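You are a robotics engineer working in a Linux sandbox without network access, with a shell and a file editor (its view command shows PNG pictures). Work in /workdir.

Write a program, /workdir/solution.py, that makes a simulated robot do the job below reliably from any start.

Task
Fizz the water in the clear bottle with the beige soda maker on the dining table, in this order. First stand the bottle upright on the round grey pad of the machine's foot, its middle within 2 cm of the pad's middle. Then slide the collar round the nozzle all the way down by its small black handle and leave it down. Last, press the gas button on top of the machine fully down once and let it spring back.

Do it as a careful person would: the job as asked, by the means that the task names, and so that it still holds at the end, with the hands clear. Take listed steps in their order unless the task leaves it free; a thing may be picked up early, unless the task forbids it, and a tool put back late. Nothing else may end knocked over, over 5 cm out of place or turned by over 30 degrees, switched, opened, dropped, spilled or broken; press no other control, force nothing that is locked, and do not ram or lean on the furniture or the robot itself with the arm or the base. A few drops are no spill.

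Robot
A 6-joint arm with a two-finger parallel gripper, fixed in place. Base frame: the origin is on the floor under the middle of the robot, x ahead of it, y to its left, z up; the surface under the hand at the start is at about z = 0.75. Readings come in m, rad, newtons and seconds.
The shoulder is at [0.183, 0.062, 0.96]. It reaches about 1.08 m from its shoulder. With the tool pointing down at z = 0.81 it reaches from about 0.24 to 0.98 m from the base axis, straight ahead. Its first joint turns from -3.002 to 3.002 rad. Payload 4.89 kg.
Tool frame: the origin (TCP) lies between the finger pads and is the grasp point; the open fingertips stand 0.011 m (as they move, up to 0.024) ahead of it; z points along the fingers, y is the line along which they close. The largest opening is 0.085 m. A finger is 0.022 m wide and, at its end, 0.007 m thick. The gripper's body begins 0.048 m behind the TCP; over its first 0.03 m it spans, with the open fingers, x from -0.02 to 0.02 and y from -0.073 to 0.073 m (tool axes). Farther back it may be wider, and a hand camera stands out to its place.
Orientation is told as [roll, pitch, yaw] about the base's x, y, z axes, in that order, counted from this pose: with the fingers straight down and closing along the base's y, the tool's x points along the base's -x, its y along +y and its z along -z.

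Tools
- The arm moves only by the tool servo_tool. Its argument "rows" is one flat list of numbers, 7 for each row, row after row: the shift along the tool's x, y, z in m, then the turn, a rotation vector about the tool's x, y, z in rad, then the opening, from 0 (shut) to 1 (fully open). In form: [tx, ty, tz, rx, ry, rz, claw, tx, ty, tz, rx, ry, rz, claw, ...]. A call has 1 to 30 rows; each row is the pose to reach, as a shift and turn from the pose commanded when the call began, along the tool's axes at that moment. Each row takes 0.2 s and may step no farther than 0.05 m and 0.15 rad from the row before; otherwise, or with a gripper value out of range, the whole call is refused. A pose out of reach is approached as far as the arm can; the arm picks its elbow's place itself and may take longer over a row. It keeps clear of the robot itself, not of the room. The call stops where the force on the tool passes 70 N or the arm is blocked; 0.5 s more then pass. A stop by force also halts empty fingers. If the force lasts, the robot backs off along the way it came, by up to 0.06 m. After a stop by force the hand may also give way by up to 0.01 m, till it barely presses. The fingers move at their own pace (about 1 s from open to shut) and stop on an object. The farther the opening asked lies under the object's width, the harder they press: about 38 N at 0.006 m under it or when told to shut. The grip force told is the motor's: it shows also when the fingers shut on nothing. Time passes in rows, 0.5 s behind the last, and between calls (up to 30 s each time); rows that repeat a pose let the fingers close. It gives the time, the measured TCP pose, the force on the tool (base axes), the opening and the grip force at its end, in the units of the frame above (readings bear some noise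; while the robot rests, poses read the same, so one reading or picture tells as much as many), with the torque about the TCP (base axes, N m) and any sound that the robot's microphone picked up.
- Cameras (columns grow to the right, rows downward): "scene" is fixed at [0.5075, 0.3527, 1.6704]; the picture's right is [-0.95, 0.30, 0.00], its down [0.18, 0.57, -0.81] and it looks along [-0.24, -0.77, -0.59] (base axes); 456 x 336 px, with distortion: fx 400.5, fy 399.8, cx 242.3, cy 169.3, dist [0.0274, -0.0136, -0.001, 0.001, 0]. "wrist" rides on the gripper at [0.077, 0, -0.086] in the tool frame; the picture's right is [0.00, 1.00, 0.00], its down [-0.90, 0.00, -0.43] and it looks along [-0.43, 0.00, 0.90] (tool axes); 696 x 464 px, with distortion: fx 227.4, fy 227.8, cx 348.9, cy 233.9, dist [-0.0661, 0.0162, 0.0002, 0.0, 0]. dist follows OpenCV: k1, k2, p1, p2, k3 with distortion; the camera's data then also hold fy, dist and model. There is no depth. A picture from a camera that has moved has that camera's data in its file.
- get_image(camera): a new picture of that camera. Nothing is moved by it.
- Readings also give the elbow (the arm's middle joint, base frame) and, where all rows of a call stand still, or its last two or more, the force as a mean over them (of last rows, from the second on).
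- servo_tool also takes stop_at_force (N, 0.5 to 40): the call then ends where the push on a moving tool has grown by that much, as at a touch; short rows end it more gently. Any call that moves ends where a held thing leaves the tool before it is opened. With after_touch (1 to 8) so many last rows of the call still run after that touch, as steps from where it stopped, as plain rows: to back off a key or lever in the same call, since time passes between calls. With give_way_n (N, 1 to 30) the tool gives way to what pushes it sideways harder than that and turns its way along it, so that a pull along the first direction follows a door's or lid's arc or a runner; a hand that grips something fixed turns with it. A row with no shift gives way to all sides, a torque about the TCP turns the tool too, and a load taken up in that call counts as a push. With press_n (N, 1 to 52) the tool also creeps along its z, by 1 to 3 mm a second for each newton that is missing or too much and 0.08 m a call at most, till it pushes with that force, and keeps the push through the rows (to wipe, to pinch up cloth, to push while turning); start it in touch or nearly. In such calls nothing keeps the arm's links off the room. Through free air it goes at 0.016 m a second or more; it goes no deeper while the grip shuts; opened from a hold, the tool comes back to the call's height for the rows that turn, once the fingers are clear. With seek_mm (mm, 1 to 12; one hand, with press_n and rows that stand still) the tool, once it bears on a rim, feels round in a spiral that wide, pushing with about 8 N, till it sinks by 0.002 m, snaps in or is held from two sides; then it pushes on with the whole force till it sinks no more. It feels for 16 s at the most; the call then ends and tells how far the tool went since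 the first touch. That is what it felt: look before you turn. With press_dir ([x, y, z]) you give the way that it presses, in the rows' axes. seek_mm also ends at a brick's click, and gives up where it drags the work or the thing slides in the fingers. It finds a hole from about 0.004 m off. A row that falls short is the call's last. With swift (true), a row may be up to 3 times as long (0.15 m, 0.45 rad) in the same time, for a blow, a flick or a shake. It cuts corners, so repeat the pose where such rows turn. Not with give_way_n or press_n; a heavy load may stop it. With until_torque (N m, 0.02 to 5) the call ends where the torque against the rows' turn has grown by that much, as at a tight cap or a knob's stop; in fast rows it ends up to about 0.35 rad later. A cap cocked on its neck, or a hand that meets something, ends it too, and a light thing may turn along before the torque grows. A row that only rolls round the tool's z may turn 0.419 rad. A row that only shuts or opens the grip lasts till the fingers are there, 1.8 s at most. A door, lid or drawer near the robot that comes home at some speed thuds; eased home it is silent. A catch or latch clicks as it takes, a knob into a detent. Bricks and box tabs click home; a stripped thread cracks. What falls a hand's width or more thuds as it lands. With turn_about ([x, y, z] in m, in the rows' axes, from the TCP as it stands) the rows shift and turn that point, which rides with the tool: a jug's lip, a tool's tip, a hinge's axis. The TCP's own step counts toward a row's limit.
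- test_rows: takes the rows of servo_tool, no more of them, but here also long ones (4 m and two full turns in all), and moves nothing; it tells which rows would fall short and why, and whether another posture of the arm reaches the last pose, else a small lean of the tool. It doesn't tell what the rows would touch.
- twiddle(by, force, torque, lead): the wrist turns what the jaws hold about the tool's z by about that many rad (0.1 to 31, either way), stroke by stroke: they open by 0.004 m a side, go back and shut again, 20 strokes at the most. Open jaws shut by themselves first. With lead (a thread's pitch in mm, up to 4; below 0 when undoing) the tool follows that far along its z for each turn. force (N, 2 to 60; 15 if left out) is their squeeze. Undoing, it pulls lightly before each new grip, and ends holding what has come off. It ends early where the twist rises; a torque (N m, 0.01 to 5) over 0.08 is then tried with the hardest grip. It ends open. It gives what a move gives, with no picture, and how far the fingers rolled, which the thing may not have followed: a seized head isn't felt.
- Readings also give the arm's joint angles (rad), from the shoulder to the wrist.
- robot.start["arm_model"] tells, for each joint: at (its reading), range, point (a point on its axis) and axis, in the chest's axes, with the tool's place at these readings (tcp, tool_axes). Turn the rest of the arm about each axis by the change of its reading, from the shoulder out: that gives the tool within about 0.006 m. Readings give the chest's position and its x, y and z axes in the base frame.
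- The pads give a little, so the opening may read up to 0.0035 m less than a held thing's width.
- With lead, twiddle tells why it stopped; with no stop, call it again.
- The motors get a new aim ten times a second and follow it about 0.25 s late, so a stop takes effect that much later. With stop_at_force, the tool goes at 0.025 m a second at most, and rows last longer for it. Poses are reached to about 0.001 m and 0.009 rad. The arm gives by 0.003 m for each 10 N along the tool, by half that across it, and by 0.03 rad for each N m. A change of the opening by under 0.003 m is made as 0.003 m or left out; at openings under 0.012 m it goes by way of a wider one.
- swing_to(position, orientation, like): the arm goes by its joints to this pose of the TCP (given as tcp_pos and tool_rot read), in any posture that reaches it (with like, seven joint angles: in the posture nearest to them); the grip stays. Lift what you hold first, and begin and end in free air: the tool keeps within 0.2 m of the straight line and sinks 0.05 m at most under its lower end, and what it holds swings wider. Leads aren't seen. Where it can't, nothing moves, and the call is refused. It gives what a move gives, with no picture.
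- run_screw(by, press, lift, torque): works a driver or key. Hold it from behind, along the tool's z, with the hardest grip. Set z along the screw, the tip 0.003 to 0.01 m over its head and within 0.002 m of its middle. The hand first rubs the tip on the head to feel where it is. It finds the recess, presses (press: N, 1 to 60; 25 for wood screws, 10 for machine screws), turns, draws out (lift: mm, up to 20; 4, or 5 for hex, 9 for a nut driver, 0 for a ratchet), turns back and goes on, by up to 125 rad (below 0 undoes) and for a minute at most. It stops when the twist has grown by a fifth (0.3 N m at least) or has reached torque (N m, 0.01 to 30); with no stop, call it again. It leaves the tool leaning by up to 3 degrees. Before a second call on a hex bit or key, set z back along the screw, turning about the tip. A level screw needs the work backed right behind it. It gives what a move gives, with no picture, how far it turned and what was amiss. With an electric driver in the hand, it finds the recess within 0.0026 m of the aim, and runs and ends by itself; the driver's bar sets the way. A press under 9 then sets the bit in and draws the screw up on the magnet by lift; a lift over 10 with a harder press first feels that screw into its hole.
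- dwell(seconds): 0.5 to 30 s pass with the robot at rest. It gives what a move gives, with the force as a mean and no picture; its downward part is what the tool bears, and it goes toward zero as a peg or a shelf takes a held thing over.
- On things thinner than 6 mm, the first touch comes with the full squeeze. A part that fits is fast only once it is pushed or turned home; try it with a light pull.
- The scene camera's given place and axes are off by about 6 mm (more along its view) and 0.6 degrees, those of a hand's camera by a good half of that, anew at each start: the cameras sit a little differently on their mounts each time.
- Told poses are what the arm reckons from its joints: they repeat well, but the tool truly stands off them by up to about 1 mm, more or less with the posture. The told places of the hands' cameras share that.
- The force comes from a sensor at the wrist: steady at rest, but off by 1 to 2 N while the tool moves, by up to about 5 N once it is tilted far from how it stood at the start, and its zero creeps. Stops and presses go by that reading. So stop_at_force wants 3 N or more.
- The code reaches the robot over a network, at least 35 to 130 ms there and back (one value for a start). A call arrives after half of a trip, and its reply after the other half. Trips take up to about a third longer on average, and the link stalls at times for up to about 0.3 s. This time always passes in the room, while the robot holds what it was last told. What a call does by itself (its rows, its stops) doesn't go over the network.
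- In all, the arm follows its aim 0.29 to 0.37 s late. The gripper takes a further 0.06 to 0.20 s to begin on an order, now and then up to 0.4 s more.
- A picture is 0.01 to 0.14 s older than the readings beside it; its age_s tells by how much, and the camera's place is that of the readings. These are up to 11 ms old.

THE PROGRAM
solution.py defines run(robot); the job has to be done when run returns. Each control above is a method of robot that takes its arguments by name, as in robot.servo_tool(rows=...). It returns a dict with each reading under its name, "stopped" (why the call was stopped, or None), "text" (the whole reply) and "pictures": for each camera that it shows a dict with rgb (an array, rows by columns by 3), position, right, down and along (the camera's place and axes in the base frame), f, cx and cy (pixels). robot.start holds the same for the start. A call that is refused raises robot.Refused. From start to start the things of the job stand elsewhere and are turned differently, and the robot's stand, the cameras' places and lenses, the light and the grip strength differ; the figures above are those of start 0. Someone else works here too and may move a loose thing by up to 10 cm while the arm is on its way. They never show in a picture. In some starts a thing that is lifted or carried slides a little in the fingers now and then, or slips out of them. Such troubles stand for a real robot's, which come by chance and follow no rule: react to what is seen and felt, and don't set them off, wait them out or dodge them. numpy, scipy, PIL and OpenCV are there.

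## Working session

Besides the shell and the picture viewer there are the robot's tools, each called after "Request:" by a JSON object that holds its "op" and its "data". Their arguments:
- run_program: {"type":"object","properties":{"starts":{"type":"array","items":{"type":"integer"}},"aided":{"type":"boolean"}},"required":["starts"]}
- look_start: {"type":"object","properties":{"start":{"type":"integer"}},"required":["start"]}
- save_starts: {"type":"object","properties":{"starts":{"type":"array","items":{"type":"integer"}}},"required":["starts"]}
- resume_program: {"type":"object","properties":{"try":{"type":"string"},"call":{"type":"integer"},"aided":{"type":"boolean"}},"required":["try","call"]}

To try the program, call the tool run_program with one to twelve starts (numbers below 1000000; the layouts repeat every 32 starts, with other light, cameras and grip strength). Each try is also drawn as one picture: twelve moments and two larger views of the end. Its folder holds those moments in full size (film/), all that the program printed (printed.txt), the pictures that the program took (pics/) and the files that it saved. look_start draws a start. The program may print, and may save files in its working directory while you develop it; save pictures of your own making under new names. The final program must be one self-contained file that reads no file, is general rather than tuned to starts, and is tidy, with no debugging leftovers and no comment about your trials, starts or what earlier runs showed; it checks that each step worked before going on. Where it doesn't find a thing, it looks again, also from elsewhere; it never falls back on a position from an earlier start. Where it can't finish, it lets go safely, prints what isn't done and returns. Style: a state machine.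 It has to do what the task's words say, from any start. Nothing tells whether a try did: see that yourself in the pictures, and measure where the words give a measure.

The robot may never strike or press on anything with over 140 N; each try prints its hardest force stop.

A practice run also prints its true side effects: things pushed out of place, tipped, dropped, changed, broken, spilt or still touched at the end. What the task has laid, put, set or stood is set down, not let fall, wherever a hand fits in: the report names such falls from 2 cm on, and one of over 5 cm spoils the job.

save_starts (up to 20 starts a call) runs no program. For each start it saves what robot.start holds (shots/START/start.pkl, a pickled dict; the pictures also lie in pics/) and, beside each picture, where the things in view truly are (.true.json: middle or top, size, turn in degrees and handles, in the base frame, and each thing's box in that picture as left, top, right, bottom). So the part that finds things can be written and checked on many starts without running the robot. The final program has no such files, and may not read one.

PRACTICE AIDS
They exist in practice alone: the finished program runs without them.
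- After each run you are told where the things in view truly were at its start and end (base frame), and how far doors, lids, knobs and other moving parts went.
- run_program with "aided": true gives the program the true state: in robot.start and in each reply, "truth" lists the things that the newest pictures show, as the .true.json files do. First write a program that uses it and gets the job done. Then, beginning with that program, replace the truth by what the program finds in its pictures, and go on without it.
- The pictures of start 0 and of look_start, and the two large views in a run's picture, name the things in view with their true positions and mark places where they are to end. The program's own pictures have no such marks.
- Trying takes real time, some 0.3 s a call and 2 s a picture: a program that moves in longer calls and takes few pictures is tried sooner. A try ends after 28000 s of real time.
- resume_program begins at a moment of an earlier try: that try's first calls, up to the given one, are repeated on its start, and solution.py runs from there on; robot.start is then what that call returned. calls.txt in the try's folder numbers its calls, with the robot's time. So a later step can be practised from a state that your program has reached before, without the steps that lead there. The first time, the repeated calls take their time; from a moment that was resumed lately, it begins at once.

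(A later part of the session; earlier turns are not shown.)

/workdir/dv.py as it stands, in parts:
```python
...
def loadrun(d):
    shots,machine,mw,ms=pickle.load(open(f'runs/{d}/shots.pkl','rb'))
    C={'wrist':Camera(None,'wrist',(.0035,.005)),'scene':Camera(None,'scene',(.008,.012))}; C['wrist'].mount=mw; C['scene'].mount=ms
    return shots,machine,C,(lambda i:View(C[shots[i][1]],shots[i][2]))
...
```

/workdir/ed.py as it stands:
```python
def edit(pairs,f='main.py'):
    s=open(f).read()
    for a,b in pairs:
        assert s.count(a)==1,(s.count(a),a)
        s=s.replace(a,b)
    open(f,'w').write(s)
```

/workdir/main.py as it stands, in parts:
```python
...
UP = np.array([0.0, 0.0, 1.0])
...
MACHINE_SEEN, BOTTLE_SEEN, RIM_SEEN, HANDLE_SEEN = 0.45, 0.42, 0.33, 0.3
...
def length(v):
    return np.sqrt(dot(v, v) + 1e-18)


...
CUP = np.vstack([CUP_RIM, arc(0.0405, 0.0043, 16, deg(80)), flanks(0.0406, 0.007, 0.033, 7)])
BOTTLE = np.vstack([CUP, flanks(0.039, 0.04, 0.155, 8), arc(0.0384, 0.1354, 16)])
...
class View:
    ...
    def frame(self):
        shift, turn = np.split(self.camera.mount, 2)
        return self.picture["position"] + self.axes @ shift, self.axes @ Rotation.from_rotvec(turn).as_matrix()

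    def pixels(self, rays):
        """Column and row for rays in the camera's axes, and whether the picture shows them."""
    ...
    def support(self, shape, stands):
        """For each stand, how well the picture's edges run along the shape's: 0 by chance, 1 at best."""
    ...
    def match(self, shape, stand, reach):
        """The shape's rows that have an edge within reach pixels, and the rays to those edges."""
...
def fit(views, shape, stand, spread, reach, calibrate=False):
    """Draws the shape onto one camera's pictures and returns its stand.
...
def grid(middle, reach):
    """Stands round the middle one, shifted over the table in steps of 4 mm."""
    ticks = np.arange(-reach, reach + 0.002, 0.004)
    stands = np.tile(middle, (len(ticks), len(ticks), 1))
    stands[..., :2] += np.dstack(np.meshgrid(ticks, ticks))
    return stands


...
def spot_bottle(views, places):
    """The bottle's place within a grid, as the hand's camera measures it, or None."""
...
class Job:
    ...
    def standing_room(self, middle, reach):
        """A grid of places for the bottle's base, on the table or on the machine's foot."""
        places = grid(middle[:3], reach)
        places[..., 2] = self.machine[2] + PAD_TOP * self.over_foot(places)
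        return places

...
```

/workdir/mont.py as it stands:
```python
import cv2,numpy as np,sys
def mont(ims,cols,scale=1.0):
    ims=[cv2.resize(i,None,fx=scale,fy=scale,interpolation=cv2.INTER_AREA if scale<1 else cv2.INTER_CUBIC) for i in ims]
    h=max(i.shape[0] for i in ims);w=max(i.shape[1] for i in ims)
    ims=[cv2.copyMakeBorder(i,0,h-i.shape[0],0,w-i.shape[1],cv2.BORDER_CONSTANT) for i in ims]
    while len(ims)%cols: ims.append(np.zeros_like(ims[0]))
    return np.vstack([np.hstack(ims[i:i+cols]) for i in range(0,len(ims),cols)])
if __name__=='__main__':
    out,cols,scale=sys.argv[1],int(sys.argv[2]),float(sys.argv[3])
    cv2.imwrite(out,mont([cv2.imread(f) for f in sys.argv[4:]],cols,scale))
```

Request:
{"op": "run_program", "data": {"starts": [69,32,33,66,67,36,70,71,72], "aided": true}}

```text
start 69: the program ran to its end; ended at 133 s after 83 calls; force stops 0; side effects: none; picture: runs/014_start69/film.png
truly, at the start (base frame, m): soda bottle middle [0.538, -0.248, 0.866], turned -139.0 degrees; soda maker foot top [0.482, -0.421, 0.764], turned -160.0 degrees; bottle collar middle [0.48, -0.414, 1.047], slid to 0.0 (shut 0.0, open 0.05); gas button middle [0.49, -0.442, 1.138], slid to -0.0 (shut 0.0, open 0.003)
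truly, at the end (base frame, m): soda bottle middle [0.483, -0.421, 0.88], turned -144.0 degrees; bottle collar middle [0.48, -0.414, 0.997], slid to 0.05 (shut 0.0, open 0.05); gas button middle [0.49, -0.442, 1.138], slid to -0.0 (shut 0.0, open 0.003)
truly, parts that move: bottle collar slides from 0 (shut) to 50 (open) mm: 0 at the start, 0 to 50 on the way, 50 at the end; gas button slides from 0 (shut) to 3 (open) mm: -0 at the start, -0 to 3 on the way, -0 at the end
fault 5 None None
fimac memac fibot apapp grgri cacar stbot inins locol inins prbut inins The water is fizzed.

start 32: the program ran to its end; ended at 169 s after 107 calls; force stops 0; side effects: none; picture: runs/014_start32/film.png
truly, at the start (base frame, m): soda bottle middle [0.4, -0.227, 0.866], turned 57.0 degrees; soda maker foot top [0.432, -0.371, 0.764], turned -160.0 degrees; bottle collar middle [0.43, -0.364, 1.047], slid to 0.0 (shut 0.0, open 0.05); gas button middle [0.44, -0.392, 1.138], slid to -0.0 (shut 0.0, open 0.003)
truly, at the end (base frame, m): soda bottle middle [0.432, -0.371, 0.88], turned 61.0 degrees; bottle collar middle [0.43, -0.364, 0.997], slid to 0.05 (shut 0.0, open 0.05); gas button middle [0.44, -0.392, 1.138], slid to -0.0 (shut 0.0, open 0.003); soda maker middle [0.448, -0.415, 0.942], turned -160.0 degrees
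truly, parts that move: bottle collar slides from 0 (shut) to 50 (open) mm: 0 at the start, 0 to 50 on the way, 50 at the end; gas button slides from 0 (shut) to 3 (open) mm: -0 at the start, -0 to 3 on the way, -0 at the end
fault 0 slip None
fimac memac fibot apapp grgri cacar rereg apapp grgri cacar stbot inins locol inins prbut inins The water is fizzed.

start 33: the program ran to its end; ended at 180 s after 114 calls; force stops 0; side effects: none; picture: runs/014_start33/film.png
truly, at the start (base frame, m): soda bottle middle [0.484, -0.251, 0.866], turned -40.0 degrees; soda maker foot top [0.482, -0.471, 0.764], turned -160.0 degrees; bottle collar middle [0.48, -0.464, 1.047], slid to 0.0 (shut 0.0, open 0.05); gas button middle [0.49, -0.492, 1.138], slid to -0.0 (shut 0.0, open 0.003)
truly, at the end (base frame, m): soda bottle middle [0.482, -0.471, 0.88], turned -40.0 degrees; bottle collar middle [0.48, -0.464, 0.997], slid to 0.05 (shut 0.0, open 0.05); gas button middle [0.49, -0.492, 1.138], slid to -0.0 (shut 0.0, open 0.003)
truly, parts that move: bottle collar slides from 0 (shut) to 50 (open) mm: 0 at the start, 0 to 50 on the way, 50 at the end; gas button slides from 0 (shut) to 3 (open) mm: -0 at the start, -0 to 3 on the way, -0 at the end
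fault 1 slip 0.09
fimac memac fibot apapp grgri cacar rereg apapp grgri cacar stbot inins locol inins prbut inins The water is fizzed.

start 66: the program ran to its end; ended at 186 s after 119 calls; force stops 0; side effects: none; picture: runs/014_start66/film.png
truly, at the start (base frame, m): soda bottle middle [0.684, -0.264, 0.866], turned 74.0 degrees; soda maker foot top [0.482, -0.421, 0.764], turned -160.0 degrees; bottle collar middle [0.48, -0.414, 1.047], slid to 0.0 (shut 0.0, open 0.05); gas button middle [0.49, -0.442, 1.138], slid to -0.0 (shut 0.0, open 0.003)
truly, at the end (base frame, m): soda bottle middle [0.484, -0.421, 0.88], turned 72.0 degrees; bottle collar middle [0.48, -0.414, 0.997], slid to 0.05 (shut 0.0, open 0.05); gas button middle [0.49, -0.442, 1.138], slid to -0.0 (shut 0.0, open 0.003)
truly, parts that move: bottle collar slides from 0 (shut) to 50 (open) mm: 0 at the start, 0 to 50 on the way, 50 at the end; gas button slides from 0 (shut) to 3 (open) mm: -0 at the start, -0 to 3 on the way, -0 at the end
fault 2 slip 0.07
fimac memac fibot apapp grgri cacar rereg apapp grgri cacar stbot inins locol inins prbut inins The water is fizzed.

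start 67: the program ran to its end; ended at 145 s after 84 calls; force stops 0; side effects: none; picture: runs/014_start67/film.png
truly, at the start (base frame, m): soda bottle middle [0.541, -0.275, 0.866], turned 170.0 degrees; soda maker foot top [0.482, -0.421, 0.764], turned -160.0 degrees; bottle collar middle [0.48, -0.414, 1.047], slid to 0.0 (shut 0.0, open 0.05); gas button middle [0.49, -0.442, 1.138], slid to -0.0 (shut 0.0, open 0.003)
truly, at the end (base frame, m): soda bottle middle [0.484, -0.422, 0.88], turned 171.0 degrees; bottle collar middle [0.48, -0.414, 0.997], slid to 0.05 (shut 0.0, open 0.05); gas button middle [0.49, -0.442, 1.138], slid to -0.0 (shut 0.0, open 0.003)
truly, parts that move: bottle collar slides from 0 (shut) to 50 (open) mm: 0 at the start, 0 to 50 on the way, 50 at the end; gas button slides from 0 (shut) to 3 (open) mm: -0 at the start, -0 to 3 on the way, -0 at the end
fault 3 slip 0.055
fimac memac fibot apapp grgri cacar rereg inins locol inins prbut inins The water is fizzed.

start 36: the program ran to its end; ended at 164 s after 106 calls; force stops 0; side effects: none; picture: runs/014_start36/film.png
truly, at the start (base frame, m): soda bottle middle [0.637, -0.242, 0.866], turned -110.0 degrees; soda maker foot top [0.532, -0.471, 0.764], turned -160.0 degrees; bottle collar middle [0.53, -0.464, 1.047], slid to 0.0 (shut 0.0, open 0.05); gas button middle [0.54, -0.492, 1.138], slid to -0.0 (shut 0.0, open 0.003)
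truly, at the end (base frame, m): soda bottle middle [0.533, -0.472, 0.88], turned -107.0 degrees; soda maker foot top [0.532, -0.471, 0.764], turned -160.0 degrees; bottle collar middle [0.53, -0.464, 0.997], slid to 0.05 (shut 0.0, open 0.05); gas button middle [0.54, -0.492, 1.138], slid to -0.0 (shut 0.0, open 0.003)
truly, parts that move: bottle collar slides from 0 (shut) to 50 (open) mm: 0 at the start, 0 to 50 on the way, 50 at the end; gas button slides from 0 (shut) to 3 (open) mm: -0 at the start, -0 to 3 on the way, -0 at the end
fault 4 slip 0.04
fimac memac fibot apapp grgri cacar rereg apapp grgri cacar rereg inins locol inins prbut inins The water is fizzed.

start 70: the program ran to its end; ended at 187 s after 113 calls; force stops 0; side effects: none; picture: runs/014_start70/film.png
truly, at the start (base frame, m): soda bottle middle [0.53, -0.178, 0.866], turned -10.0 degrees; soda maker foot top [0.482, -0.471, 0.764], turned -160.0 degrees; bottle collar middle [0.48, -0.464, 1.047], slid to 0.0 (shut 0.0, open 0.05); gas button middle [0.49, -0.492, 1.138], slid to -0.0 (shut 0.0, open 0.003)
truly, at the end (base frame, m): soda bottle middle [0.483, -0.472, 0.88], turned -21.0 degrees; bottle collar middle [0.48, -0.464, 0.997], slid to 0.05 (shut 0.0, open 0.05); gas button middle [0.49, -0.492, 1.138], slid to -0.0 (shut 0.0, open 0.003)
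truly, parts that move: bottle collar slides from 0 (shut) to 50 (open) mm: 0 at the start, 0 to 50 on the way, 50 at the end; gas button slides from 0 (shut) to 3 (open) mm: -0 at the start, -0 to 3 on the way, -0 at the end
fault 6 slip 0.015
fimac memac fibot apapp grgri cacar rereg inins apapp grgri cacar stbot inins locol inins prbut inins The water is fizzed.

start 71: the program ran to its end; ended at 181 s after 113 calls; force stops 0; side effects: none; picture: runs/014_start71/film.png
truly, at the start (base frame, m): soda bottle middle [0.464, -0.183, 0.866], turned 113.0 degrees; soda maker foot top [0.482, -0.471, 0.764], turned -160.0 degrees; bottle collar middle [0.48, -0.464, 1.047], slid to 0.0 (shut 0.0, open 0.05); gas button middle [0.49, -0.492, 1.138], slid to -0.0 (shut 0.0, open 0.003)
truly, at the end (base frame, m): soda bottle middle [0.483, -0.471, 0.88], turned 109.0 degrees; bottle collar middle [0.48, -0.464, 0.997], slid to 0.05 (shut 0.0, open 0.05); gas button middle [0.49, -0.492, 1.138], slid to -0.0 (shut 0.0, open 0.003)
truly, parts that move: bottle collar slides from 0 (shut) to 50 (open) mm: 0 at the start, 0 to 50 on the way, 50 at the end; gas button slides from 0 (shut) to 3 (open) mm: -0 at the start, -0 to 3 on the way, -0 at the end
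fault 7 off (0.012, 0.008)
fimac memac fibot apapp grgri cacar stbot inins apapp grgri cacar stbot inins locol inins prbut inins The water is fizzed.

start 72: the program ran to its end; ended at 188 s after 113 calls; force stops 0; side effects: none; picture: runs/014_start72/film.png
truly, at the start (base frame, m): soda bottle middle [0.585, -0.228, 0.866], turned -132.0 degrees; soda maker foot top [0.482, -0.471, 0.764], turned -160.0 degrees; bottle collar middle [0.48, -0.464, 1.047], slid to 0.0 (shut 0.0, open 0.05); gas button middle [0.49, -0.492, 1.138], slid to -0.0 (shut 0.0, open 0.003)
truly, at the end (base frame, m): soda bottle middle [0.482, -0.472, 0.88], turned -140.0 degrees; bottle collar middle [0.48, -0.464, 0.997], slid to 0.05 (shut 0.0, open 0.05); gas button middle [0.49, -0.492, 1.138], slid to -0.0 (shut 0.0, open 0.003)
truly, parts that move: bottle collar slides from 0 (shut) to 50 (open) mm: 0 at the start, 0 to 50 on the way, 50 at the end; gas button slides from 0 (shut) to 3 (open) mm: -0 at the start, -0 to 3 on the way, -0 at the end
fault 8 off (0.0, -0.015)
fimac memac fibot apapp grgri cacar stbot inins apapp grgri cacar stbot inins locol inins prbut inins The water is fizzed.
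```

```bash
cd /workdir && for s in 36 67 66; do echo "#### $s"; awk '/== carry/{f=1} /== inspect/{if(f) exit} f' runs/014_start$s/log.txt | grep -v MACHINE | cut -c1-150; done
```

```text
#### 36
== carry
  test every row is in reach
  mv 40.6 [0.6359, -0.2391, 0.9077] F [0.7, 2.2, -7.2] w 0.078 39.7 q5 2.30 
  pic 14 wrist [0.638, -0.245, 0.869] 0
    sup CUP_RIM wrist 0.22 /0.21 [ 0.6368 -0.2434  0.7645] 39
== regrip
  mv 42.8 [0.6366, -0.2395, 0.9042] F [2.3, 0.1, -0.8] w 0.078 40.0 q5 2.30 stopped in row 8: the force on the tool changed by as much as was asked; t
  mv 44.0 [0.6366, -0.2395, 0.9042] F [1.4, 1.4, 0.0] w 0.0852 0.0 q5 2.30 
  mv 45.6 [0.6207, -0.2063, 0.912] F [0.2, 1.5, -0.1] w 0.0852 0.0 q5 2.30 
  mv 47.2 [0.5998, -0.1615, 0.9722] F [0.3, 0.5, 0.1] w 0.0852 0.0 q5 2.16 
  mv 48.4 [0.599, -0.1613, 1.0424] F [-0.4, 1.2, -1.0] w 0.0852 0.1 q5 2.02 
  mv 50.3 [0.5953, -0.152, 1.2002] F [0.7, 0.3, 0.5] w 0.0852 0.0 q5 1.92 
== approach
  test every row is in reach
  mv 51.7 [0.5955, -0.1521, 1.1998] F [0.0, 0.6, -0.3] w 0.0852 0.0 q5 1.93 
  pic 15 wrist [0.639, -0.245, 0.866] 0
  pic 16 scene [0.639, -0.245, 0.866] 0
    sup BOTTLE wrist 0.61  [ 0.6399 -0.2447  0.7503] 
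  mv 54.7 [0.6017, -0.1624, 1.042] F [-0.4, 1.9, 0.4] w 0.0852 0.0 q5 2.02 
  pic 17 wrist [0.639, -0.245, 0.866] 0
    sup BOTTLE wrist 0.62  [ 0.6401 -0.2454  0.7503] 
  mv 56.7 [0.6013, -0.1636, 0.9723] F [0.3, 1.9, 0.1] w 0.0852 0.0 q5 2.15 
  pic 18 wrist [0.639, -0.245, 0.866] 0
    sup BOTTLE wrist 0.62  [ 0.6401 -0.2455  0.7503] 
  mv 59.7 [0.6225, -0.209, 0.9125] F [0.6, 3.2, -0.2] w 0.0852 0.1 q5 2.30 
  pic 19 wrist [0.639, -0.245, 0.866] 0
    sup BOTTLE wrist 0.47  [ 0.6406 -0.2465  0.7503] 
  mv 62.8 [0.6383, -0.2423, 0.8823] F [1.2, 2.5, -0.1] w 0.0852 0.0 q5 2.30 
== grip
  pic 20 wrist [0.639, -0.245, 0.866] 0
    sup CUP_RIM wrist 0.65 /0.24 [ 0.6404 -0.2467  0.7503] 16
  mv 64.5 [0.6379, -0.2424, 0.8825] F [-0.1, 2.9, -0.1] w 0.0775 39.0 q5 2.30 
== carry
  test every row is in reach
  mv 66.4 [0.6378, -0.2417, 0.9096] F [1.5, 2.7, -7.8] w 0.0775 39.2 q5 2.30 
  pic 21 wrist [0.639, -0.245, 0.893] 0
    sup CUP_RIM wrist 0.69 /0.27 [ 0.6399 -0.2461  0.7776] 16
  mv 72.3 [0.493, -0.3617, 0.9093] F [2.7, 2.4, -7.3] w 0.0775 39.1 q5 2.02 
  pic 22 wrist [0.494, -0.365, 0.893] 0
    sup CUP_RIM wrist 0.56 /0.25 [ 0.4947 -0.3662  0.7778] 15
  mv 75.0 [0.5056, -0.3966, 0.9095] F [1.5, 2.9, -7.0] w 0.0775 39.0 q5 1.98 
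  pic 23 wrist [0.506, -0.4, 0.893] 0
    sup CUP_RIM wrist 0.59 /0.25 [ 0.5073 -0.4011  0.7775] 16
  mv 76.7 [0.5168, -0.4287, 0.9086] F [1.3, 2.7, -7.8] w 0.0775 39.1 q5 1.94 
  mv 78.3 [0.5169, -0.4286, 0.9094] F [2.2, 2.3, -0.4] w 0.0852 0.0 q5 1.94 
  mv 80.0 [0.5172, -0.4286, 0.9097] F [3.1, 4.1, 0.3] w 0.076 38.9 q5 1.94 
== regrip
  mv 81.2 [0.5171, -0.4286, 0.917] F [1.7, 2.6, -7.4] w 0.076 39.3 q5 1.94 
  mv 83.8 [0.5308, -0.466, 0.917] F [1.3, 2.1, -6.6] w 0.076 39.0 q5 1.91 
  mv 86.2 [0.5313, -0.4656, 0.9095] F [2.3, 2.3, -4.4] w 0.076 39.5 q5 1.91 stopped in row 9: the force on the tool changed by as much as was asked; t
  mv 87.4 [0.5313, -0.4656, 0.9095] F [2.1, 1.6, -0.4] w 0.0852 0.0 q5 1.91 
  mv 89.0 [0.5187, -0.4334, 0.926] F [1.6, 1.3, -0.4] w 0.0852 0.1 q5 1.91 
  mv 90.5 [0.5014, -0.3866, 0.9866] F [0.8, 1.7, -0.1] w 0.0852 0.0 q5 1.85 
  mv 91.8 [0.5013, -0.3868, 1.0572] F [0.0, 1.6, -0.5] w 0.0852 0.0 q5 1.78 
  mv 93.7 [0.4973, -0.3775, 1.2153] F [-0.3, 0.8, -0.4] w 0.0852 0.1 q5 1.74 
#### 67
== carry
  test every row is in reach
  mv 43.4 [0.5401, -0.2697, 0.9086] F [2.8, 3.2, -6.2] w 0.0788 36.5 q5 2.27 
  pic 14 wrist [0.542, -0.275, 0.893] 0
    sup CUP_RIM wrist 0.63 /0.17 [ 0.5414 -0.2733  0.7771] 15
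  mv 47.5 [0.4435, -0.3132, 0.909] F [3.5, 3.0, -5.8] w 0.0788 35.1 q5 2.02 
  pic 15 wrist [0.445, -0.318, 0.893] 0
    sup CUP_RIM wrist 0.60 /0.21 [ 0.4448 -0.3168  0.777 ] 16
  mv 50.4 [0.4567, -0.3473, 0.9094] F [2.3, 3.7, -5.7] w 0.0788 35.4 q5 1.98 
  pic 16 wrist [0.458, -0.352, 0.893] 0
    sup CUP_RIM wrist 0.60 /0.21 [ 0.458  -0.3509  0.7774] 16
  mv 51.9 [0.4627, -0.3641, 0.9093] F [2.8, 3.1, -6.1] w 0.0788 35.2 q5 1.95 
  mv 53.6 [0.4627, -0.3641, 0.909] F [3.0, 2.9, 0.5] w 0.0852 0.0 q5 1.95 
  mv 55.4 [0.4628, -0.3639, 0.9091] F [3.8, 3.5, 0.9] w 0.0792 35.5 q5 1.95 
== regrip
  mv 56.7 [0.4623, -0.3641, 0.9166] F [2.7, 3.6, -4.9] w 0.0792 35.5 q5 1.95 
  mv 60.1 [0.4816, -0.4167, 0.9163] F [2.7, 3.5, -5.6] w 0.0792 34.9 q5 1.90 
  mv 62.6 [0.4817, -0.4164, 0.9091] F [3.7, 3.7, -3.5] w 0.0792 36.1 q5 1.90 stopped in row 9: the force on the tool changed by as much as was asked; 
  mv 63.9 [0.4817, -0.4164, 0.9091] F [3.7, 3.7, 0.8] w 0.0852 0.0 q5 1.90 
  mv 65.7 [0.4692, -0.3825, 0.9262] F [2.7, 2.5, 0.7] w 0.0852 0.1 q5 1.90 
  mv 67.2 [0.452, -0.3349, 0.9861] F [2.3, 2.2, 0.3] w 0.0852 0.1 q5 1.85 
  mv 68.6 [0.4509, -0.3344, 1.0567] F [1.7, 1.8, 0.8] w 0.0852 0.0 q5 1.78 
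  mv 70.6 [0.4474, -0.3253, 1.2145] F [1.3, 1.1, 0.2] w 0.0852 0.2 q5 1.74 
#### 66
== carry
  test every row is in reach
  mv 40.6 [0.6831, -0.2621, 0.9099] F [0.7, 2.1, -5.2] w 0.0768 39.7 q5 2.30 
  pic 14 wrist [0.685, -0.265, 0.893] 0
    sup CUP_RIM wrist 0.66 /0.24 [ 0.6854 -0.2647  0.7774] 16
  mv 42.7 [0.6727, -0.2324, 0.9101] F [1.0, 1.2, -5.1] w 0.0768 39.9 q5 2.35 
  pic 15 wrist [0.674, -0.235, 0.893] 0
    sup CUP_RIM wrist 0.69 /0.25 [ 0.675  -0.235   0.7776] 16
  mv 49.5 [0.4452, -0.3153, 0.9102] F [1.5, 2.8, -5.1] w 0.0768 39.6 q5 2.03 
  mv 50.8 [0.445, -0.3154, 0.91] F [1.8, 2.5, -5.2] w 0.0768 39.6 q5 2.03 
  pic 16 wrist [0.446, -0.319, 0.893] 0
    sup CUP_RIM wrist 0.61 /0.21 [ 0.4471 -0.3182  0.7775] 16
  mv 53.7 [0.4566, -0.3495, 0.9094] F [0.5, 1.8, -4.3] w 0.0768 40.1 q5 1.98 
  pic 17 wrist [0.458, -0.353, 0.893] 0
    sup CUP_RIM wrist 0.62 /0.18 [ 0.4587 -0.3523  0.7774] 15
  mv 54.7 [0.4579, -0.3521, 0.91] F [1.2, 1.7, -4.6] w 0.0768 39.8 q5 1.98 
  mv 56.6 [0.4578, -0.3517, 0.9105] F [0.3, 3.1, 4.2] w 0.0851 0.1 q5 1.97 
  mv 58.4 [0.4576, -0.352, 0.9109] F [-1.3, 3.2, 6.1] w 0.0768 38.9 q5 1.98 
== regrip
  mv 59.7 [0.4578, -0.3527, 0.9172] F [0.1, 1.6, -4.8] w 0.0768 39.2 q5 1.98 
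  mv 62.4 [0.4447, -0.3151, 0.9183] F [0.5, 2.3, -5.1] w 0.0768 39.5 q5 2.03 
  mv 65.5 [0.4446, -0.315, 0.9002] F [0.5, 1.3, -1.7] w 0.0768 39.0 q5 2.03 stopped in row 13: the force on the tool changed by as much as was asked; 
  mv 66.8 [0.4446, -0.3152, 0.9005] F [0.7, 1.9, 3.0] w 0.0851 0.0 q5 2.03 
  mv 68.5 [0.4324, -0.2807, 0.913] F [0.6, 1.2, 2.3] w 0.0851 0.1 q5 2.05 
  mv 70.0 [0.4145, -0.2339, 0.9727] F [0.3, 1.4, 1.5] w 0.0851 0.0 q5 1.97 
  mv 71.3 [0.414, -0.2339, 1.0428] F [0.4, 1.6, 1.2] w 0.0851 0.1 q5 1.86 
  mv 73.3 [0.4103, -0.2242, 1.2001] F [-0.5, 1.3, 0.3] w 0.0851 0.0 q5 1.79 
== approach
  test every row is in reach
  mv 74.8 [0.4104, -0.2242, 1.1999] F [-0.8, 0.6, 0.5] w 0.0851 0.1 q5 1.79 
  pic 18 wrist [0.447, -0.318, 0.866] 0
  pic 19 scene [0.447, -0.318, 0.866] 0
    sup BOTTLE wrist 0.75  [ 0.4483 -0.3186  0.7504] 
  mv 77.8 [0.4165, -0.2342, 1.0422] F [0.2, 0.9, 1.5] w 0.0851 0.0 q5 1.86 
  pic 20 wrist [0.447, -0.318, 0.866] 0
    sup BOTTLE wrist 0.70  [ 0.448  -0.3181  0.7504] 
  mv 80.1 [0.4164, -0.2336, 0.9722] F [0.5, 1.4, 2.0] w 0.0851 0.0 q5 1.96 
  pic 21 wrist [0.447, -0.318, 0.866] 0
    sup BOTTLE wrist 0.71  [ 0.448  -0.3182  0.7504] 
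  mv 83.3 [0.4341, -0.2814, 0.9123] F [0.0, 1.3, 2.3] w 0.0851 0.0 q5 2.04 
  pic 22 wrist [0.447, -0.318, 0.866] 0
    sup BOTTLE wrist 0.57  [ 0.448  -0.3186  0.7504] 
  mv 86.4 [0.4469, -0.315, 0.8827] F [0.9, 2.2, 2.0] w 0.0851 0.0 q5 2.02 
== grip
  pic 23 wrist [0.447, -0.318, 0.866] 0
    sup CUP_RIM wrist 0.69 /0.28 [ 0.4482 -0.3186  0.7499] 17
  mv 88.2 [0.4462, -0.3151, 0.8827] F [-0.5, 1.3, 3.3] w 0.0763 38.6 q5 2.02 
== carry
  test every row is in reach
  mv 90.3 [0.4462, -0.3153, 0.9098] F [0.4, 1.9, -4.9] w 0.0763 38.7 q5 2.02 
  pic 24 wrist [0.447, -0.319, 0.893] 0
    sup CUP_RIM wrist 0.66 /0.27 [ 0.4475 -0.3189  0.777 ] 17
  mv 91.7 [0.4454, -0.314, 0.9096] F [0.5, 1.5, -4.8] w 0.0763 39.0 q5 2.02 
  pic 25 wrist [0.447, -0.317, 0.893] 0
    sup CUP_RIM wrist 0.71 /0.28 [ 0.4476 -0.3172  0.7768] 17
  mv 93.1 [0.4441, -0.3146, 0.9099] F [1.2, 1.5, -4.4] w 0.0763 38.5 q5 2.02 
  pic 26 wrist [0.445, -0.318, 0.893] 0
    sup CUP_RIM wrist 0.65 /0.25 [ 0.4463 -0.3178  0.7771] 17
  mv 95.9 [0.4561, -0.3489, 0.9101] F [0.2, 2.1, -4.6] w 0.0763 39.0 q5 1.97 
  pic 27 wrist [0.458, -0.352, 0.893] 0
    sup CUP_RIM wrist 0.67 /0.23 [ 0.4583 -0.3521  0.7773] 17
  mv 98.7 [0.4692, -0.3831, 0.9101] F [0.4, 2.4, -4.3] w 0.0763 38.9 q5 1.93 
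  pic 28 wrist [0.471, -0.386, 0.893] 0
    sup CUP_RIM wrist 0.68 /0.24 [ 0.4714 -0.3863  0.7773] 17
  mv 101.5 [0.4823, -0.4175, 0.9099] F [0.6, 1.5, -4.6] w 0.0763 38.9 q5 1.90 
  pic 29 wrist [0.484, -0.421, 0.893] 0
    sup CUP_RIM wrist 0.72 /0.25 [ 0.4845 -0.4207  0.7771] 17
== stand_bottle
  mv 104.5 [0.4826, -0.4181, 0.8967] F [0.3, 0.9, -2.8] w 0.0763 39.5 q5 1.90 stopped in row 12: the force on the tool changed by as much as was asked
  mv 105.8 [0.4826, -0.4181, 0.8968] F [0.6, 0.4, 2.4] w 0.0851 0.0 q5 1.90 
  mv 107.7 [0.4698, -0.3837, 0.9262] F [0.5, 2.2, 1.3] w 0.0851 0.1 q5 1.90 
  mv 109.2 [0.4525, -0.3365, 0.9869] F [-0.1, 1.0, 1.6] w 0.0851 0.1 q5 1.85 
  mv 110.5 [0.4526, -0.3369, 1.0567] F [-0.5, 1.6, 0.8] w 0.0851 0.1 q5 1.78 
  mv 112.4 [0.4497, -0.3274, 1.2149] F [0.0, 0.8, 1.1] w 0.0851 0.0 q5 1.74 
```

```bash
cd /workdir && cat > t13.py <<'E'
import glob,re,collections,numpy as np,sys
D=collections.defaultdict(list)
for f in sorted(glob.glob('runs/*/log.txt')):
    if int(f.split('/')[1][:3])<int(sys.argv[1]): continue
    st=None
    for l in open(f):
        if l.startswith('=='): st=l.split()[1]; k=collections.Counter()
        m=re.match(r'\s+sup (\w+) (\w+) (-?[\d.]+)',l)
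        if m:
            k[m[1]]+=1
            idx=k[m[1]] if st=='approach' and m[1]=='BOTTLE' else ''
            D[(st,m[1],m[2],idx)].append((float(m[3]),f.split('/')[1]))
for k,v in D.items():
    v.sort(); print(k,len(v),'med %.2f'%np.median([a for a,_ in v]),v[:4])
E
python t13.py 10
```

```text
('find_machine', 'MACHINE', 'wrist', '') 43 med 0.76 [(0.61, '013_start37'), (0.62, '013_start37'), (0.62, '013_start37'), (0.62, '013_start37')]
('measure_machine', 'MACHINE', 'wrist', '') 172 med 0.81 [(0.61, '013_start37'), (0.61, '013_start37'), (0.61, '013_start37'), (0.62, '013_start37')]
('find_bottle', 'BOTTLE', 'wrist', '') 55 med 0.65 [(0.35, '013_start40'), (0.36, '013_start38'), (0.45, '011_start1'), (0.51, '013_start37')]
('approach', 'MACHINE', 'wrist', '') 118 med 0.69 [(0.45, '010_start0'), (0.46, '010_start0'), (0.49, '014_start32'), (0.49, '014_start32')]
('approach', 'MACHINE', 'scene', '') 118 med 0.57 [(0.26, '011_start1'), (0.26, '011_start1'), (0.26, '011_start16'), (0.26, '011_start16')]
('approach', 'BOTTLE', 'wrist', 1) 59 med 0.71 [(0.58, '014_start36'), (0.61, '011_start2'), (0.61, '013_start46'), (0.61, '014_start36')]
('approach', 'BOTTLE', 'wrist', 2) 49 med 0.70 [(0.59, '011_start2'), (0.59, '014_start70'), (0.62, '014_start36'), (0.63, '011_start15')]
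('approach', 'BOTTLE', 'wrist', 3) 49 med 0.67 [(0.53, '011_start2'), (0.58, '014_start70'), (0.6, '011_start16'), (0.6, '014_start36')]
('approach', 'BOTTLE', 'wrist', 4) 49 med 0.56 [(0.47, '014_start36'), (0.48, '011_start15'), (0.48, '014_start36'), (0.49, '011_start2')]
('grip', 'CUP_RIM', 'wrist', '') 49 med 0.62 [(0.51, '011_start16'), (0.52, '011_start17'), (0.53, '013_start37'), (0.53, '013_start39')]
('carry', 'CUP_RIM', 'wrist', '') 197 med 0.62 [(0.22, '014_start36'), (0.29, '011_start2'), (0.48, '011_start15'), (0.49, '011_start15')]
('carry', 'MACHINE', 'scene', '') 64 med 0.49 [(0.2, '013_start37'), (0.2, '013_start37'), (0.2, '013_start37'), (0.21, '013_start37')]
('inspect', 'MACHINE', 'wrist', '') 384 med 0.64 [(0.55, '011_start2'), (0.55, '011_start2'), (0.58, '011_start2'), (0.58, '011_start2')]
('inspect', 'BOTTLE', 'wrist', '') 192 med 0.67 [(0.49, '011_start2'), (0.5, '011_start2'), (0.53, '011_start2'), (0.55, '010_start0')]
('inspect', 'HANDLE', 'wrist', '') 192 med 0.79 [(0.62, '011_start2'), (0.63, '011_start16'), (0.64, '011_start2'), (0.66, '010_start0')]
```

```bash
cd /workdir && grep -A8 "== find_bottle" runs/013_start40/log.txt runs/013_start38/log.txt runs/011_start1/log.txt | grep -E "sup BOTTLE|pic .* wrist" | cut -c1-130; cat > t14.py <<'E'
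from dv import *
import glob,os
for d in sorted(glob.glob('runs/01[134]*'))[::2]:
    d=os.path.basename(d)
    if not os.path.exists(f'runs/{d}/shots.pkl'): continue
    shots,m,C,V=loadrun(d)
    ids=[i for i,s in enumerate(shots) if s[0]=='approach' and s[1]=='wrist'][:4]
    out=[]
    for i in ids:
        v=V(i); b=np.array(shots[i][3]['soda bottle']['centre']); b[2]=0.75
        g=grid(b,0.128); far=length((g-b)[...,:2])>0.085
        eye,ax=v.frame(); far&=v.pixels((g+0.04*UP-eye)@ax)[2]
        P=g[far]; s=v.support(BOTTLE,P); p=P[s.argmax()]
        for shape,reach in ((BOTTLE,6),(CUP,3)): p=fit([v],shape,p,[.02,.02,0],reach)
        q=b
        for shape,reach in ((BOTTLE,6),(CUP,3)): q=fit([v],shape,q,[.02,.02,0],reach)
        out.append('%.2f/%.2f (cup %.2f/%.2f)'%(v.support(BOTTLE,q),max(s.max(),v.support(BOTTLE,p)),v.support(CUP,q),v.support(CUP,p)))
    print(d,*out)
E
python t14.py
```

```text
runs/013_start40/log.txt-  pic 6 wrist [0.585, -0.228, 0.866] 0
runs/013_start40/log.txt-    sup BOTTLE wrist 0.35  [ 0.6711 -0.7506  0.7504] 
runs/013_start40/log.txt-  pic 8 wrist [0.585, -0.228, 0.866] 0
runs/013_start40/log.txt-    sup BOTTLE wrist 0.63  [ 0.5847 -0.2286  0.7504] 
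runs/013_start38/log.txt-  pic 6 wrist [0.53, -0.178, 0.866] 0
runs/013_start38/log.txt-    sup BOTTLE wrist 0.36  [ 0.6556 -0.7155  0.7496] 
runs/013_start38/log.txt-  pic 8 wrist [0.53, -0.178, 0.866] 0
runs/013_start38/log.txt-    sup BOTTLE wrist 0.72  [ 0.5314 -0.1774  0.7496] 
runs/011_start1/log.txt-  pic 6 wrist [0.484, -0.251, 0.866] 0
runs/011_start1/log.txt-    sup BOTTLE wrist 0.45  [ 0.4926 -0.2511  0.75  ] 
runs/011_start1/log.txt-  pic 8 wrist [0.484, -0.251, 0.866] 0
011_start1 0.69/0.30 (cup 0.74/0.43) 0.71/0.27 (cup 0.73/0.22) 0.65/0.29 (cup 0.67/0.24) 0.56/0.27 (cup 0.70/0.30)
011_start11
011_start15 0.64/0.19 (cup 0.70/0.24) 0.64/0.26 (cup 0.69/0.27) 0.62/0.33 (cup 0.67/0.23) 0.48/0.20 (cup 0.65/0.19)
011_start17 0.69/0.21 (cup 0.77/0.23) 0.66/0.27 (cup 0.71/0.26) 0.68/0.28 (cup 0.72/0.21) 0.57/0.25 (cup 0.76/0.31)
011_start19 0.72/0.23 (cup 0.82/0.18) 0.73/0.28 (cup 0.77/0.33) 0.69/0.29 (cup 0.79/0.12) 0.55/0.19 (cup 0.75/0.23)
011_start20 0.73/0.21 (cup 0.80/0.34) 0.70/0.25 (cup 0.74/0.30) 0.68/0.30 (cup 0.74/0.29) 0.56/0.20 (cup 0.73/0.17)
013_start34 0.74/0.21 (cup 0.83/0.26) 0.76/0.30 (cup 0.80/0.29) 0.71/0.27 (cup 0.74/0.24) 0.57/0.22 (cup 0.75/0.29)
013_start37 0.72/0.28 (cup 0.78/0.29) 0.75/0.31 (cup 0.79/0.33) 0.67/0.25 (cup 0.74/0.21) 0.62/0.20 (cup 0.83/0.28)
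013_start39 0.63/0.32 (cup 0.70/0.28) 0.65/0.36 (cup 0.67/0.26) 0.61/0.40 (cup 0.64/0.40) 0.54/0.31 (cup 0.72/0.36)
013_start43 0.71/0.40 (cup 0.78/0.47) 0.69/0.27 (cup 0.76/0.36) 0.72/0.34 (cup 0.77/0.26) 0.63/0.33 (cup 0.80/0.34)
013_start46 0.61/0.37 (cup 0.67/0.38) 0.68/0.34 (cup 0.71/0.27) 0.65/0.35 (cup 0.70/0.45) 0.56/0.22 (cup 0.76/0.15)
014_start32 0.67/0.38 (cup 0.72/0.37) 0.70/0.37 (cup 0.71/0.49) 0.62/0.28 (cup 0.68/0.41) 0.64/0.23 (cup 0.85/0.30)
014_start36 0.58/0.21 (cup 0.59/0.26) 0.64/0.24 (cup 0.65/0.28) 0.61/0.24 (cup 0.56/0.20) 0.48/0.19 (cup 0.64/0.17)
014_start67 0.69/0.40 (cup 0.75/0.65) 0.71/0.37 (cup 0.75/0.62) 0.65/0.33 (cup 0.74/0.50) 0.57/0.26 (cup 0.76/0.33)
014_start70 0.65/0.19 (cup 0.74/0.23) 0.64/0.24 (cup 0.71/0.27) 0.60/0.24 (cup 0.67/0.22) 0.52/0.17 (cup 0.69/0.10)
014_start72 0.69/0.23 (cup 0.77/0.23) 0.68/0.29 (cup 0.72/0.30) 0.67/0.25 (cup 0.68/0.16) 0.56/0.21 (cup 0.69/0.20)
```

```bash
cd /workdir && cat > e.py <<'E'
from ed import edit
edit([("""def spot_bottle(views, places):""","""def spot_bottle(views, places, least=BOTTLE_SEEN):"""),
("""for view in views]) > BOTTLE_SEEN else None""","""for view in views]) > least else None"""),
("""MACHINE_SEEN, BOTTLE_SEEN, RIM_SEEN, HANDLE_SEEN = 0.45, 0.42, 0.33, 0.3
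""","""# The least support in a picture for a thing to count as seen.
MACHINE_SEEN, BOTTLE_SEEN, PART_SEEN = 0.45, 0.42, 0.33
# For each stage of the approach: its speed, how far off the bottle may be found, the support that it needs.
STAGES = (0.2, 0.03, BOTTLE_SEEN), (0.15, 0.015, BOTTLE_SEEN), (0.1, 0.01, BOTTLE_SEEN), (0.07, 0.005, PART_SEEN)
"""),
("support.max() > RIM_SEEN","support.max() > PART_SEEN"),
("support.max() > HANDLE_SEEN","support.max() > PART_SEEN"),
("for stage, (speed, leeway) in enumerate([(0.2, 0.03), (0.15, 0.015), (0.1, 0.01), (0.07, 0.005)]):","for stage, (speed, leeway, least) in enumerate(STAGES):"),
("self.standing_room(self.bottle, 0.128))","self.standing_room(self.bottle, 0.128), least)"),
])
E
python e.py
cat > faults.txt <<'E'
FAULTS = {0:('move',(-0.06,0.05)),11:('move',(-0.075,-0.06)),15:('move',(0.07,-0.07)),2:('move',(-0.03,-0.095)),18:('move',(-0.02,-0.095)),14:('move',(-0.07,-0.07)),13:('move',(-0.09,-0.03)),10:('move',(0.0,-0.1))}
E
cat main.py dev.py layouts.txt faults.txt fault.py > solution.py
```

```text
(no output)
```

Request:
{"op": "run_program", "data": {"starts": [64,75,47,98,50,78,77,42], "aided": true}}

```text
start 64: the program ran to its end; ended at 52 s after 48 calls; force stops 0; side effects: soda collar was not taken as far as it goes; soda bottle was let fall 3 cm into its place; picture: runs/015_start64/film.png
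truly, at the start (base frame, m): soda bottle middle [0.4, -0.227, 0.866], turned 57.0 degrees; soda maker foot top [0.432, -0.371, 0.764], turned -160.0 degrees; bottle collar middle [0.43, -0.364, 1.047], slid to 0.0 (shut 0.0, open 0.05); gas button middle [0.44, -0.392, 1.138], slid to -0.0 (shut 0.0, open 0.003); soda maker middle [0.448, -0.415, 0.942], turned -160.0 degrees
truly, at the end (base frame, m): soda bottle middle [0.354, -0.189, 0.866], turned 58.0 degrees; bottle collar middle [0.43, -0.364, 1.047], slid to 0.0 (shut 0.0, open 0.05); gas button middle [0.44, -0.392, 1.138], slid to -0.0 (shut 0.0, open 0.003); soda maker middle [0.448, -0.415, 0.942], turned -160.0 degrees
truly, parts that move: bottle collar slides from 0 (shut) to 50 (open) mm: 0 at the start, 0 to 0 on the way, 0 at the end; gas button slides from 0 (shut) to 3 (open) mm: -0 at the start, -0 to -0 on the way, -0 at the end
fault 0 move (-0.06, 0.05)
fimac memac fibot apapp grgri c2c2 apapp Stopped: the arm has no clear way with the bottle. Not done: the bottle does not stand on the pad; the collar is not down; the gas button is not pressed.

start 75: the program ran to its end; ended at 58 s after 48 calls; force stops 0; side effects: soda collar was not taken as far as it goes; picture: runs/015_start75/film.png
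truly, at the start (base frame, m): soda bottle middle [0.398, -0.251, 0.866], turned -157.0 degrees; soda maker foot top [0.432, -0.421, 0.764], turned -160.0 degrees; bottle collar middle [0.43, -0.414, 1.047], slid to 0.0 (shut 0.0, open 0.05); gas button middle [0.44, -0.442, 1.138], slid to -0.0 (shut 0.0, open 0.003)
truly, at the end (base frame, m): soda bottle middle [0.324, -0.312, 0.866], turned -156.0 degrees; soda maker foot top [0.432, -0.421, 0.764], turned -160.0 degrees; bottle collar middle [0.43, -0.414, 1.047], slid to 0.0 (shut 0.0, open 0.05); gas button middle [0.44, -0.442, 1.138], slid to -0.0 (shut 0.0, open 0.003); soda maker middle [0.448, -0.465, 0.942], turned -160.0 degrees
truly, parts that move: bottle collar slides from 0 (shut) to 50 (open) mm: 0 at the start, 0 to 0 on the way, 0 at the end; gas button slides from 0 (shut) to 3 (open) mm: -0 at the start, -0 to -0 on the way, -0 at the end
fault 11 move (-0.075, -0.06)
fimac memac fibot apapp grgri c2c2 apapp Stopped: the arm has no clear way with the bottle. Not done: the bottle does not stand on the pad; the collar is not down; the gas button is not pressed.

start 47: the program ran to its end; ended at 266 s after 162 calls; force stops 0; side effects: none; picture: runs/015_start47/film.png
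truly, at the start (base frame, m): soda bottle middle [0.759, -0.276, 0.866], turned 167.0 degrees; soda maker foot top [0.532, -0.421, 0.764], turned -160.0 degrees; bottle collar middle [0.53, -0.414, 1.047], slid to 0.0 (shut 0.0, open 0.05); gas button middle [0.54, -0.442, 1.138], slid to -0.0 (shut 0.0, open 0.003)
truly, at the end (base frame, m): soda bottle middle [0.533, -0.421, 0.88], turned 164.0 degrees; soda maker foot top [0.532, -0.421, 0.764], turned -160.0 degrees; bottle collar middle [0.53, -0.414, 0.997], slid to 0.05 (shut 0.0, open 0.05); gas button middle [0.54, -0.442, 1.138], slid to -0.0 (shut 0.0, open 0.003)
truly, parts that move: bottle collar slides from 0 (shut) to 50 (open) mm: 0 at the start, 0 to 50 on the way, 50 at the end; gas button slides from 0 (shut) to 3 (open) mm: -0 at the start, -0 to 3 on the way, -0 at the end
fault 15 move (0.07, -0.07)
fimac memac fibot apapp grgri c2c2 apapp apapp grgri c2c2 rereg apapp grgri c2c2 rereg inins apapp grgri c2c2 stbot inins locol inins prbut inins The water is fizzed.

start 98: the program ran to its end; ended at 195 s after 112 calls; force stops 0; side effects: none; picture: runs/015_start98/film.png
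truly, at the start (base frame, m): soda bottle middle [0.684, -0.264, 0.866], turned 74.0 degrees; soda maker foot top [0.482, -0.421, 0.764], turned -160.0 degrees; bottle collar middle [0.48, -0.414, 1.047], slid to 0.0 (shut 0.0, open 0.05); gas button middle [0.49, -0.442, 1.138], slid to -0.0 (shut 0.0, open 0.003)
truly, at the end (base frame, m): soda bottle middle [0.481, -0.42, 0.88], turned 74.0 degrees; bottle collar middle [0.48, -0.414, 0.997], slid to 0.05 (shut 0.0, open 0.05); gas button middle [0.49, -0.442, 1.138], slid to -0.0 (shut 0.0, open 0.003)
truly, parts that move: bottle collar slides from 0 (shut) to 50 (open) mm: 0 at the start, 0 to 50 on the way, 50 at the end; gas button slides from 0 (shut) to 3 (open) mm: -0 at the start, -0 to 3 on the way, -0 at the end
fault 2 move (-0.03, -0.095)
fimac memac fibot apapp grgri c2c2 apapp apapp grgri c2c2 stbot inins locol inins prbut inins The water is fizzed.

start 50: the program ran to its end; ended at 183 s after 111 calls; force stops 0; side effects: none; picture: runs/015_start50/film.png
truly, at the start (base frame, m): soda bottle middle [0.639, -0.303, 0.866], turned 67.0 degrees; soda maker foot top [0.482, -0.471, 0.764], turned -160.0 degrees; bottle collar middle [0.48, -0.464, 1.047], slid to 0.0 (shut 0.0, open 0.05); gas button middle [0.49, -0.492, 1.138], slid to -0.0 (shut 0.0, open 0.003)
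truly, at the end (base frame, m): soda bottle middle [0.482, -0.472, 0.88], turned 71.0 degrees; bottle collar middle [0.48, -0.464, 0.997], slid to 0.05 (shut 0.0, open 0.05); gas button middle [0.49, -0.492, 1.138], slid to -0.0 (shut 0.0, open 0.003)
truly, parts that move: bottle collar slides from 0 (shut) to 50 (open) mm: 0 at the start, 0 to 50 on the way, 50 at the end; gas button slides from 0 (shut) to 3 (open) mm: -0 at the start, -0 to 3 on the way, -0 at the end
fault 18 move (-0.02, -0.095)
fimac memac fibot apapp grgri c2c2 apapp apapp grgri c2c2 stbot inins locol inins prbut inins The water is fizzed.

start 78: the program ran to its end; ended at 175 s after 110 calls; force stops 0; side effects: none; picture: runs/015_start78/film.png
truly, at the start (base frame, m): soda bottle middle [0.447, -0.262, 0.866], turned -141.0 degrees; soda maker foot top [0.482, -0.421, 0.764], turned -160.0 degrees; bottle collar middle [0.48, -0.414, 1.047], slid to 0.0 (shut 0.0, open 0.05); gas button middle [0.49, -0.442, 1.138], slid to -0.0 (shut 0.0, open 0.003)
truly, at the end (base frame, m): soda bottle middle [0.482, -0.421, 0.88], turned -126.0 degrees; bottle collar middle [0.48, -0.414, 0.997], slid to 0.05 (shut 0.0, open 0.05); gas button middle [0.49, -0.442, 1.138], slid to -0.0 (shut 0.0, open 0.003)
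truly, parts that move: bottle collar slides from 0 (shut) to 50 (open) mm: 0 at the start, 0 to 50 on the way, 50 at the end; gas button slides from 0 (shut) to 3 (open) mm: -0 at the start, -0 to 3 on the way, -0 at the end
fault 14 move (-0.07, -0.07)
fimac memac fibot apapp grgri c2c2 apapp apapp grgri c2c2 stbot inins locol inins prbut inins The water is fizzed.

start 77: the program ran to its end; ended at 54 s after 48 calls; force stops 0; side effects: soda collar was not taken as far as it goes; picture: runs/015_start77/film.png
truly, at the start (base frame, m): soda bottle middle [0.4, -0.226, 0.866], turned -148.0 degrees; soda maker foot top [0.482, -0.471, 0.764], turned -160.0 degrees; bottle collar middle [0.48, -0.464, 1.047], slid to 0.0 (shut 0.0, open 0.05); gas button middle [0.49, -0.492, 1.138], slid to -0.0 (shut 0.0, open 0.003)
truly, at the end (base frame, m): soda bottle middle [0.352, -0.26, 0.866], turned -162.0 degrees; soda maker foot top [0.482, -0.471, 0.764], turned -160.0 degrees; bottle collar middle [0.48, -0.464, 1.047], slid to 0.0 (shut 0.0, open 0.05); gas button middle [0.49, -0.492, 1.138], slid to -0.0 (shut 0.0, open 0.003); soda maker middle [0.498, -0.515, 0.942], turned -160.0 degrees
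truly, parts that move: bottle collar slides from 0 (shut) to 50 (open) mm: 0 at the start, 0 to 0 on the way, 0 at the end; gas button slides from 0 (shut) to 3 (open) mm: -0 at the start, -0 to -0 on the way, -0 at the end
fault 13 move (-0.09, -0.03)
fimac memac fibot apapp grgri c2c2 apapp Stopped: the arm has no clear way with the bottle. Not done: the bottle does not stand on the pad; the collar is not down; the gas button is not pressed.

start 42: the program ran to its end; ended at 191 s after 112 calls; force stops 0; side effects: none; picture: runs/015_start42/film.png
truly, at the start (base frame, m): soda bottle middle [0.666, -0.282, 0.866], turned -178.0 degrees; soda maker foot top [0.532, -0.471, 0.764], turned -160.0 degrees; bottle collar middle [0.53, -0.464, 1.047], slid to 0.0 (shut 0.0, open 0.05); gas button middle [0.54, -0.492, 1.138], slid to -0.0 (shut 0.0, open 0.003)
truly, at the end (base frame, m): soda bottle middle [0.532, -0.472, 0.88], turned -178.0 degrees; soda maker foot top [0.532, -0.471, 0.764], turned -160.0 degrees; bottle collar middle [0.53, -0.464, 0.997], slid to 0.05 (shut 0.0, open 0.05); gas button middle [0.54, -0.492, 1.138], slid to -0.0 (shut 0.0, open 0.003)
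truly, parts that move: bottle collar slides from 0 (shut) to 50 (open) mm: 0 at the start, 0 to 50 on the way, 50 at the end; gas button slides from 0 (shut) to 3 (open) mm: -0 at the start, -0 to 3 on the way, -0 at the end
fault 10 move (0.0, -0.1)
fimac memac fibot apapp grgri c2c2 apapp apapp grgri c2c2 stbot inins locol inins prbut inins The water is fizzed.
```

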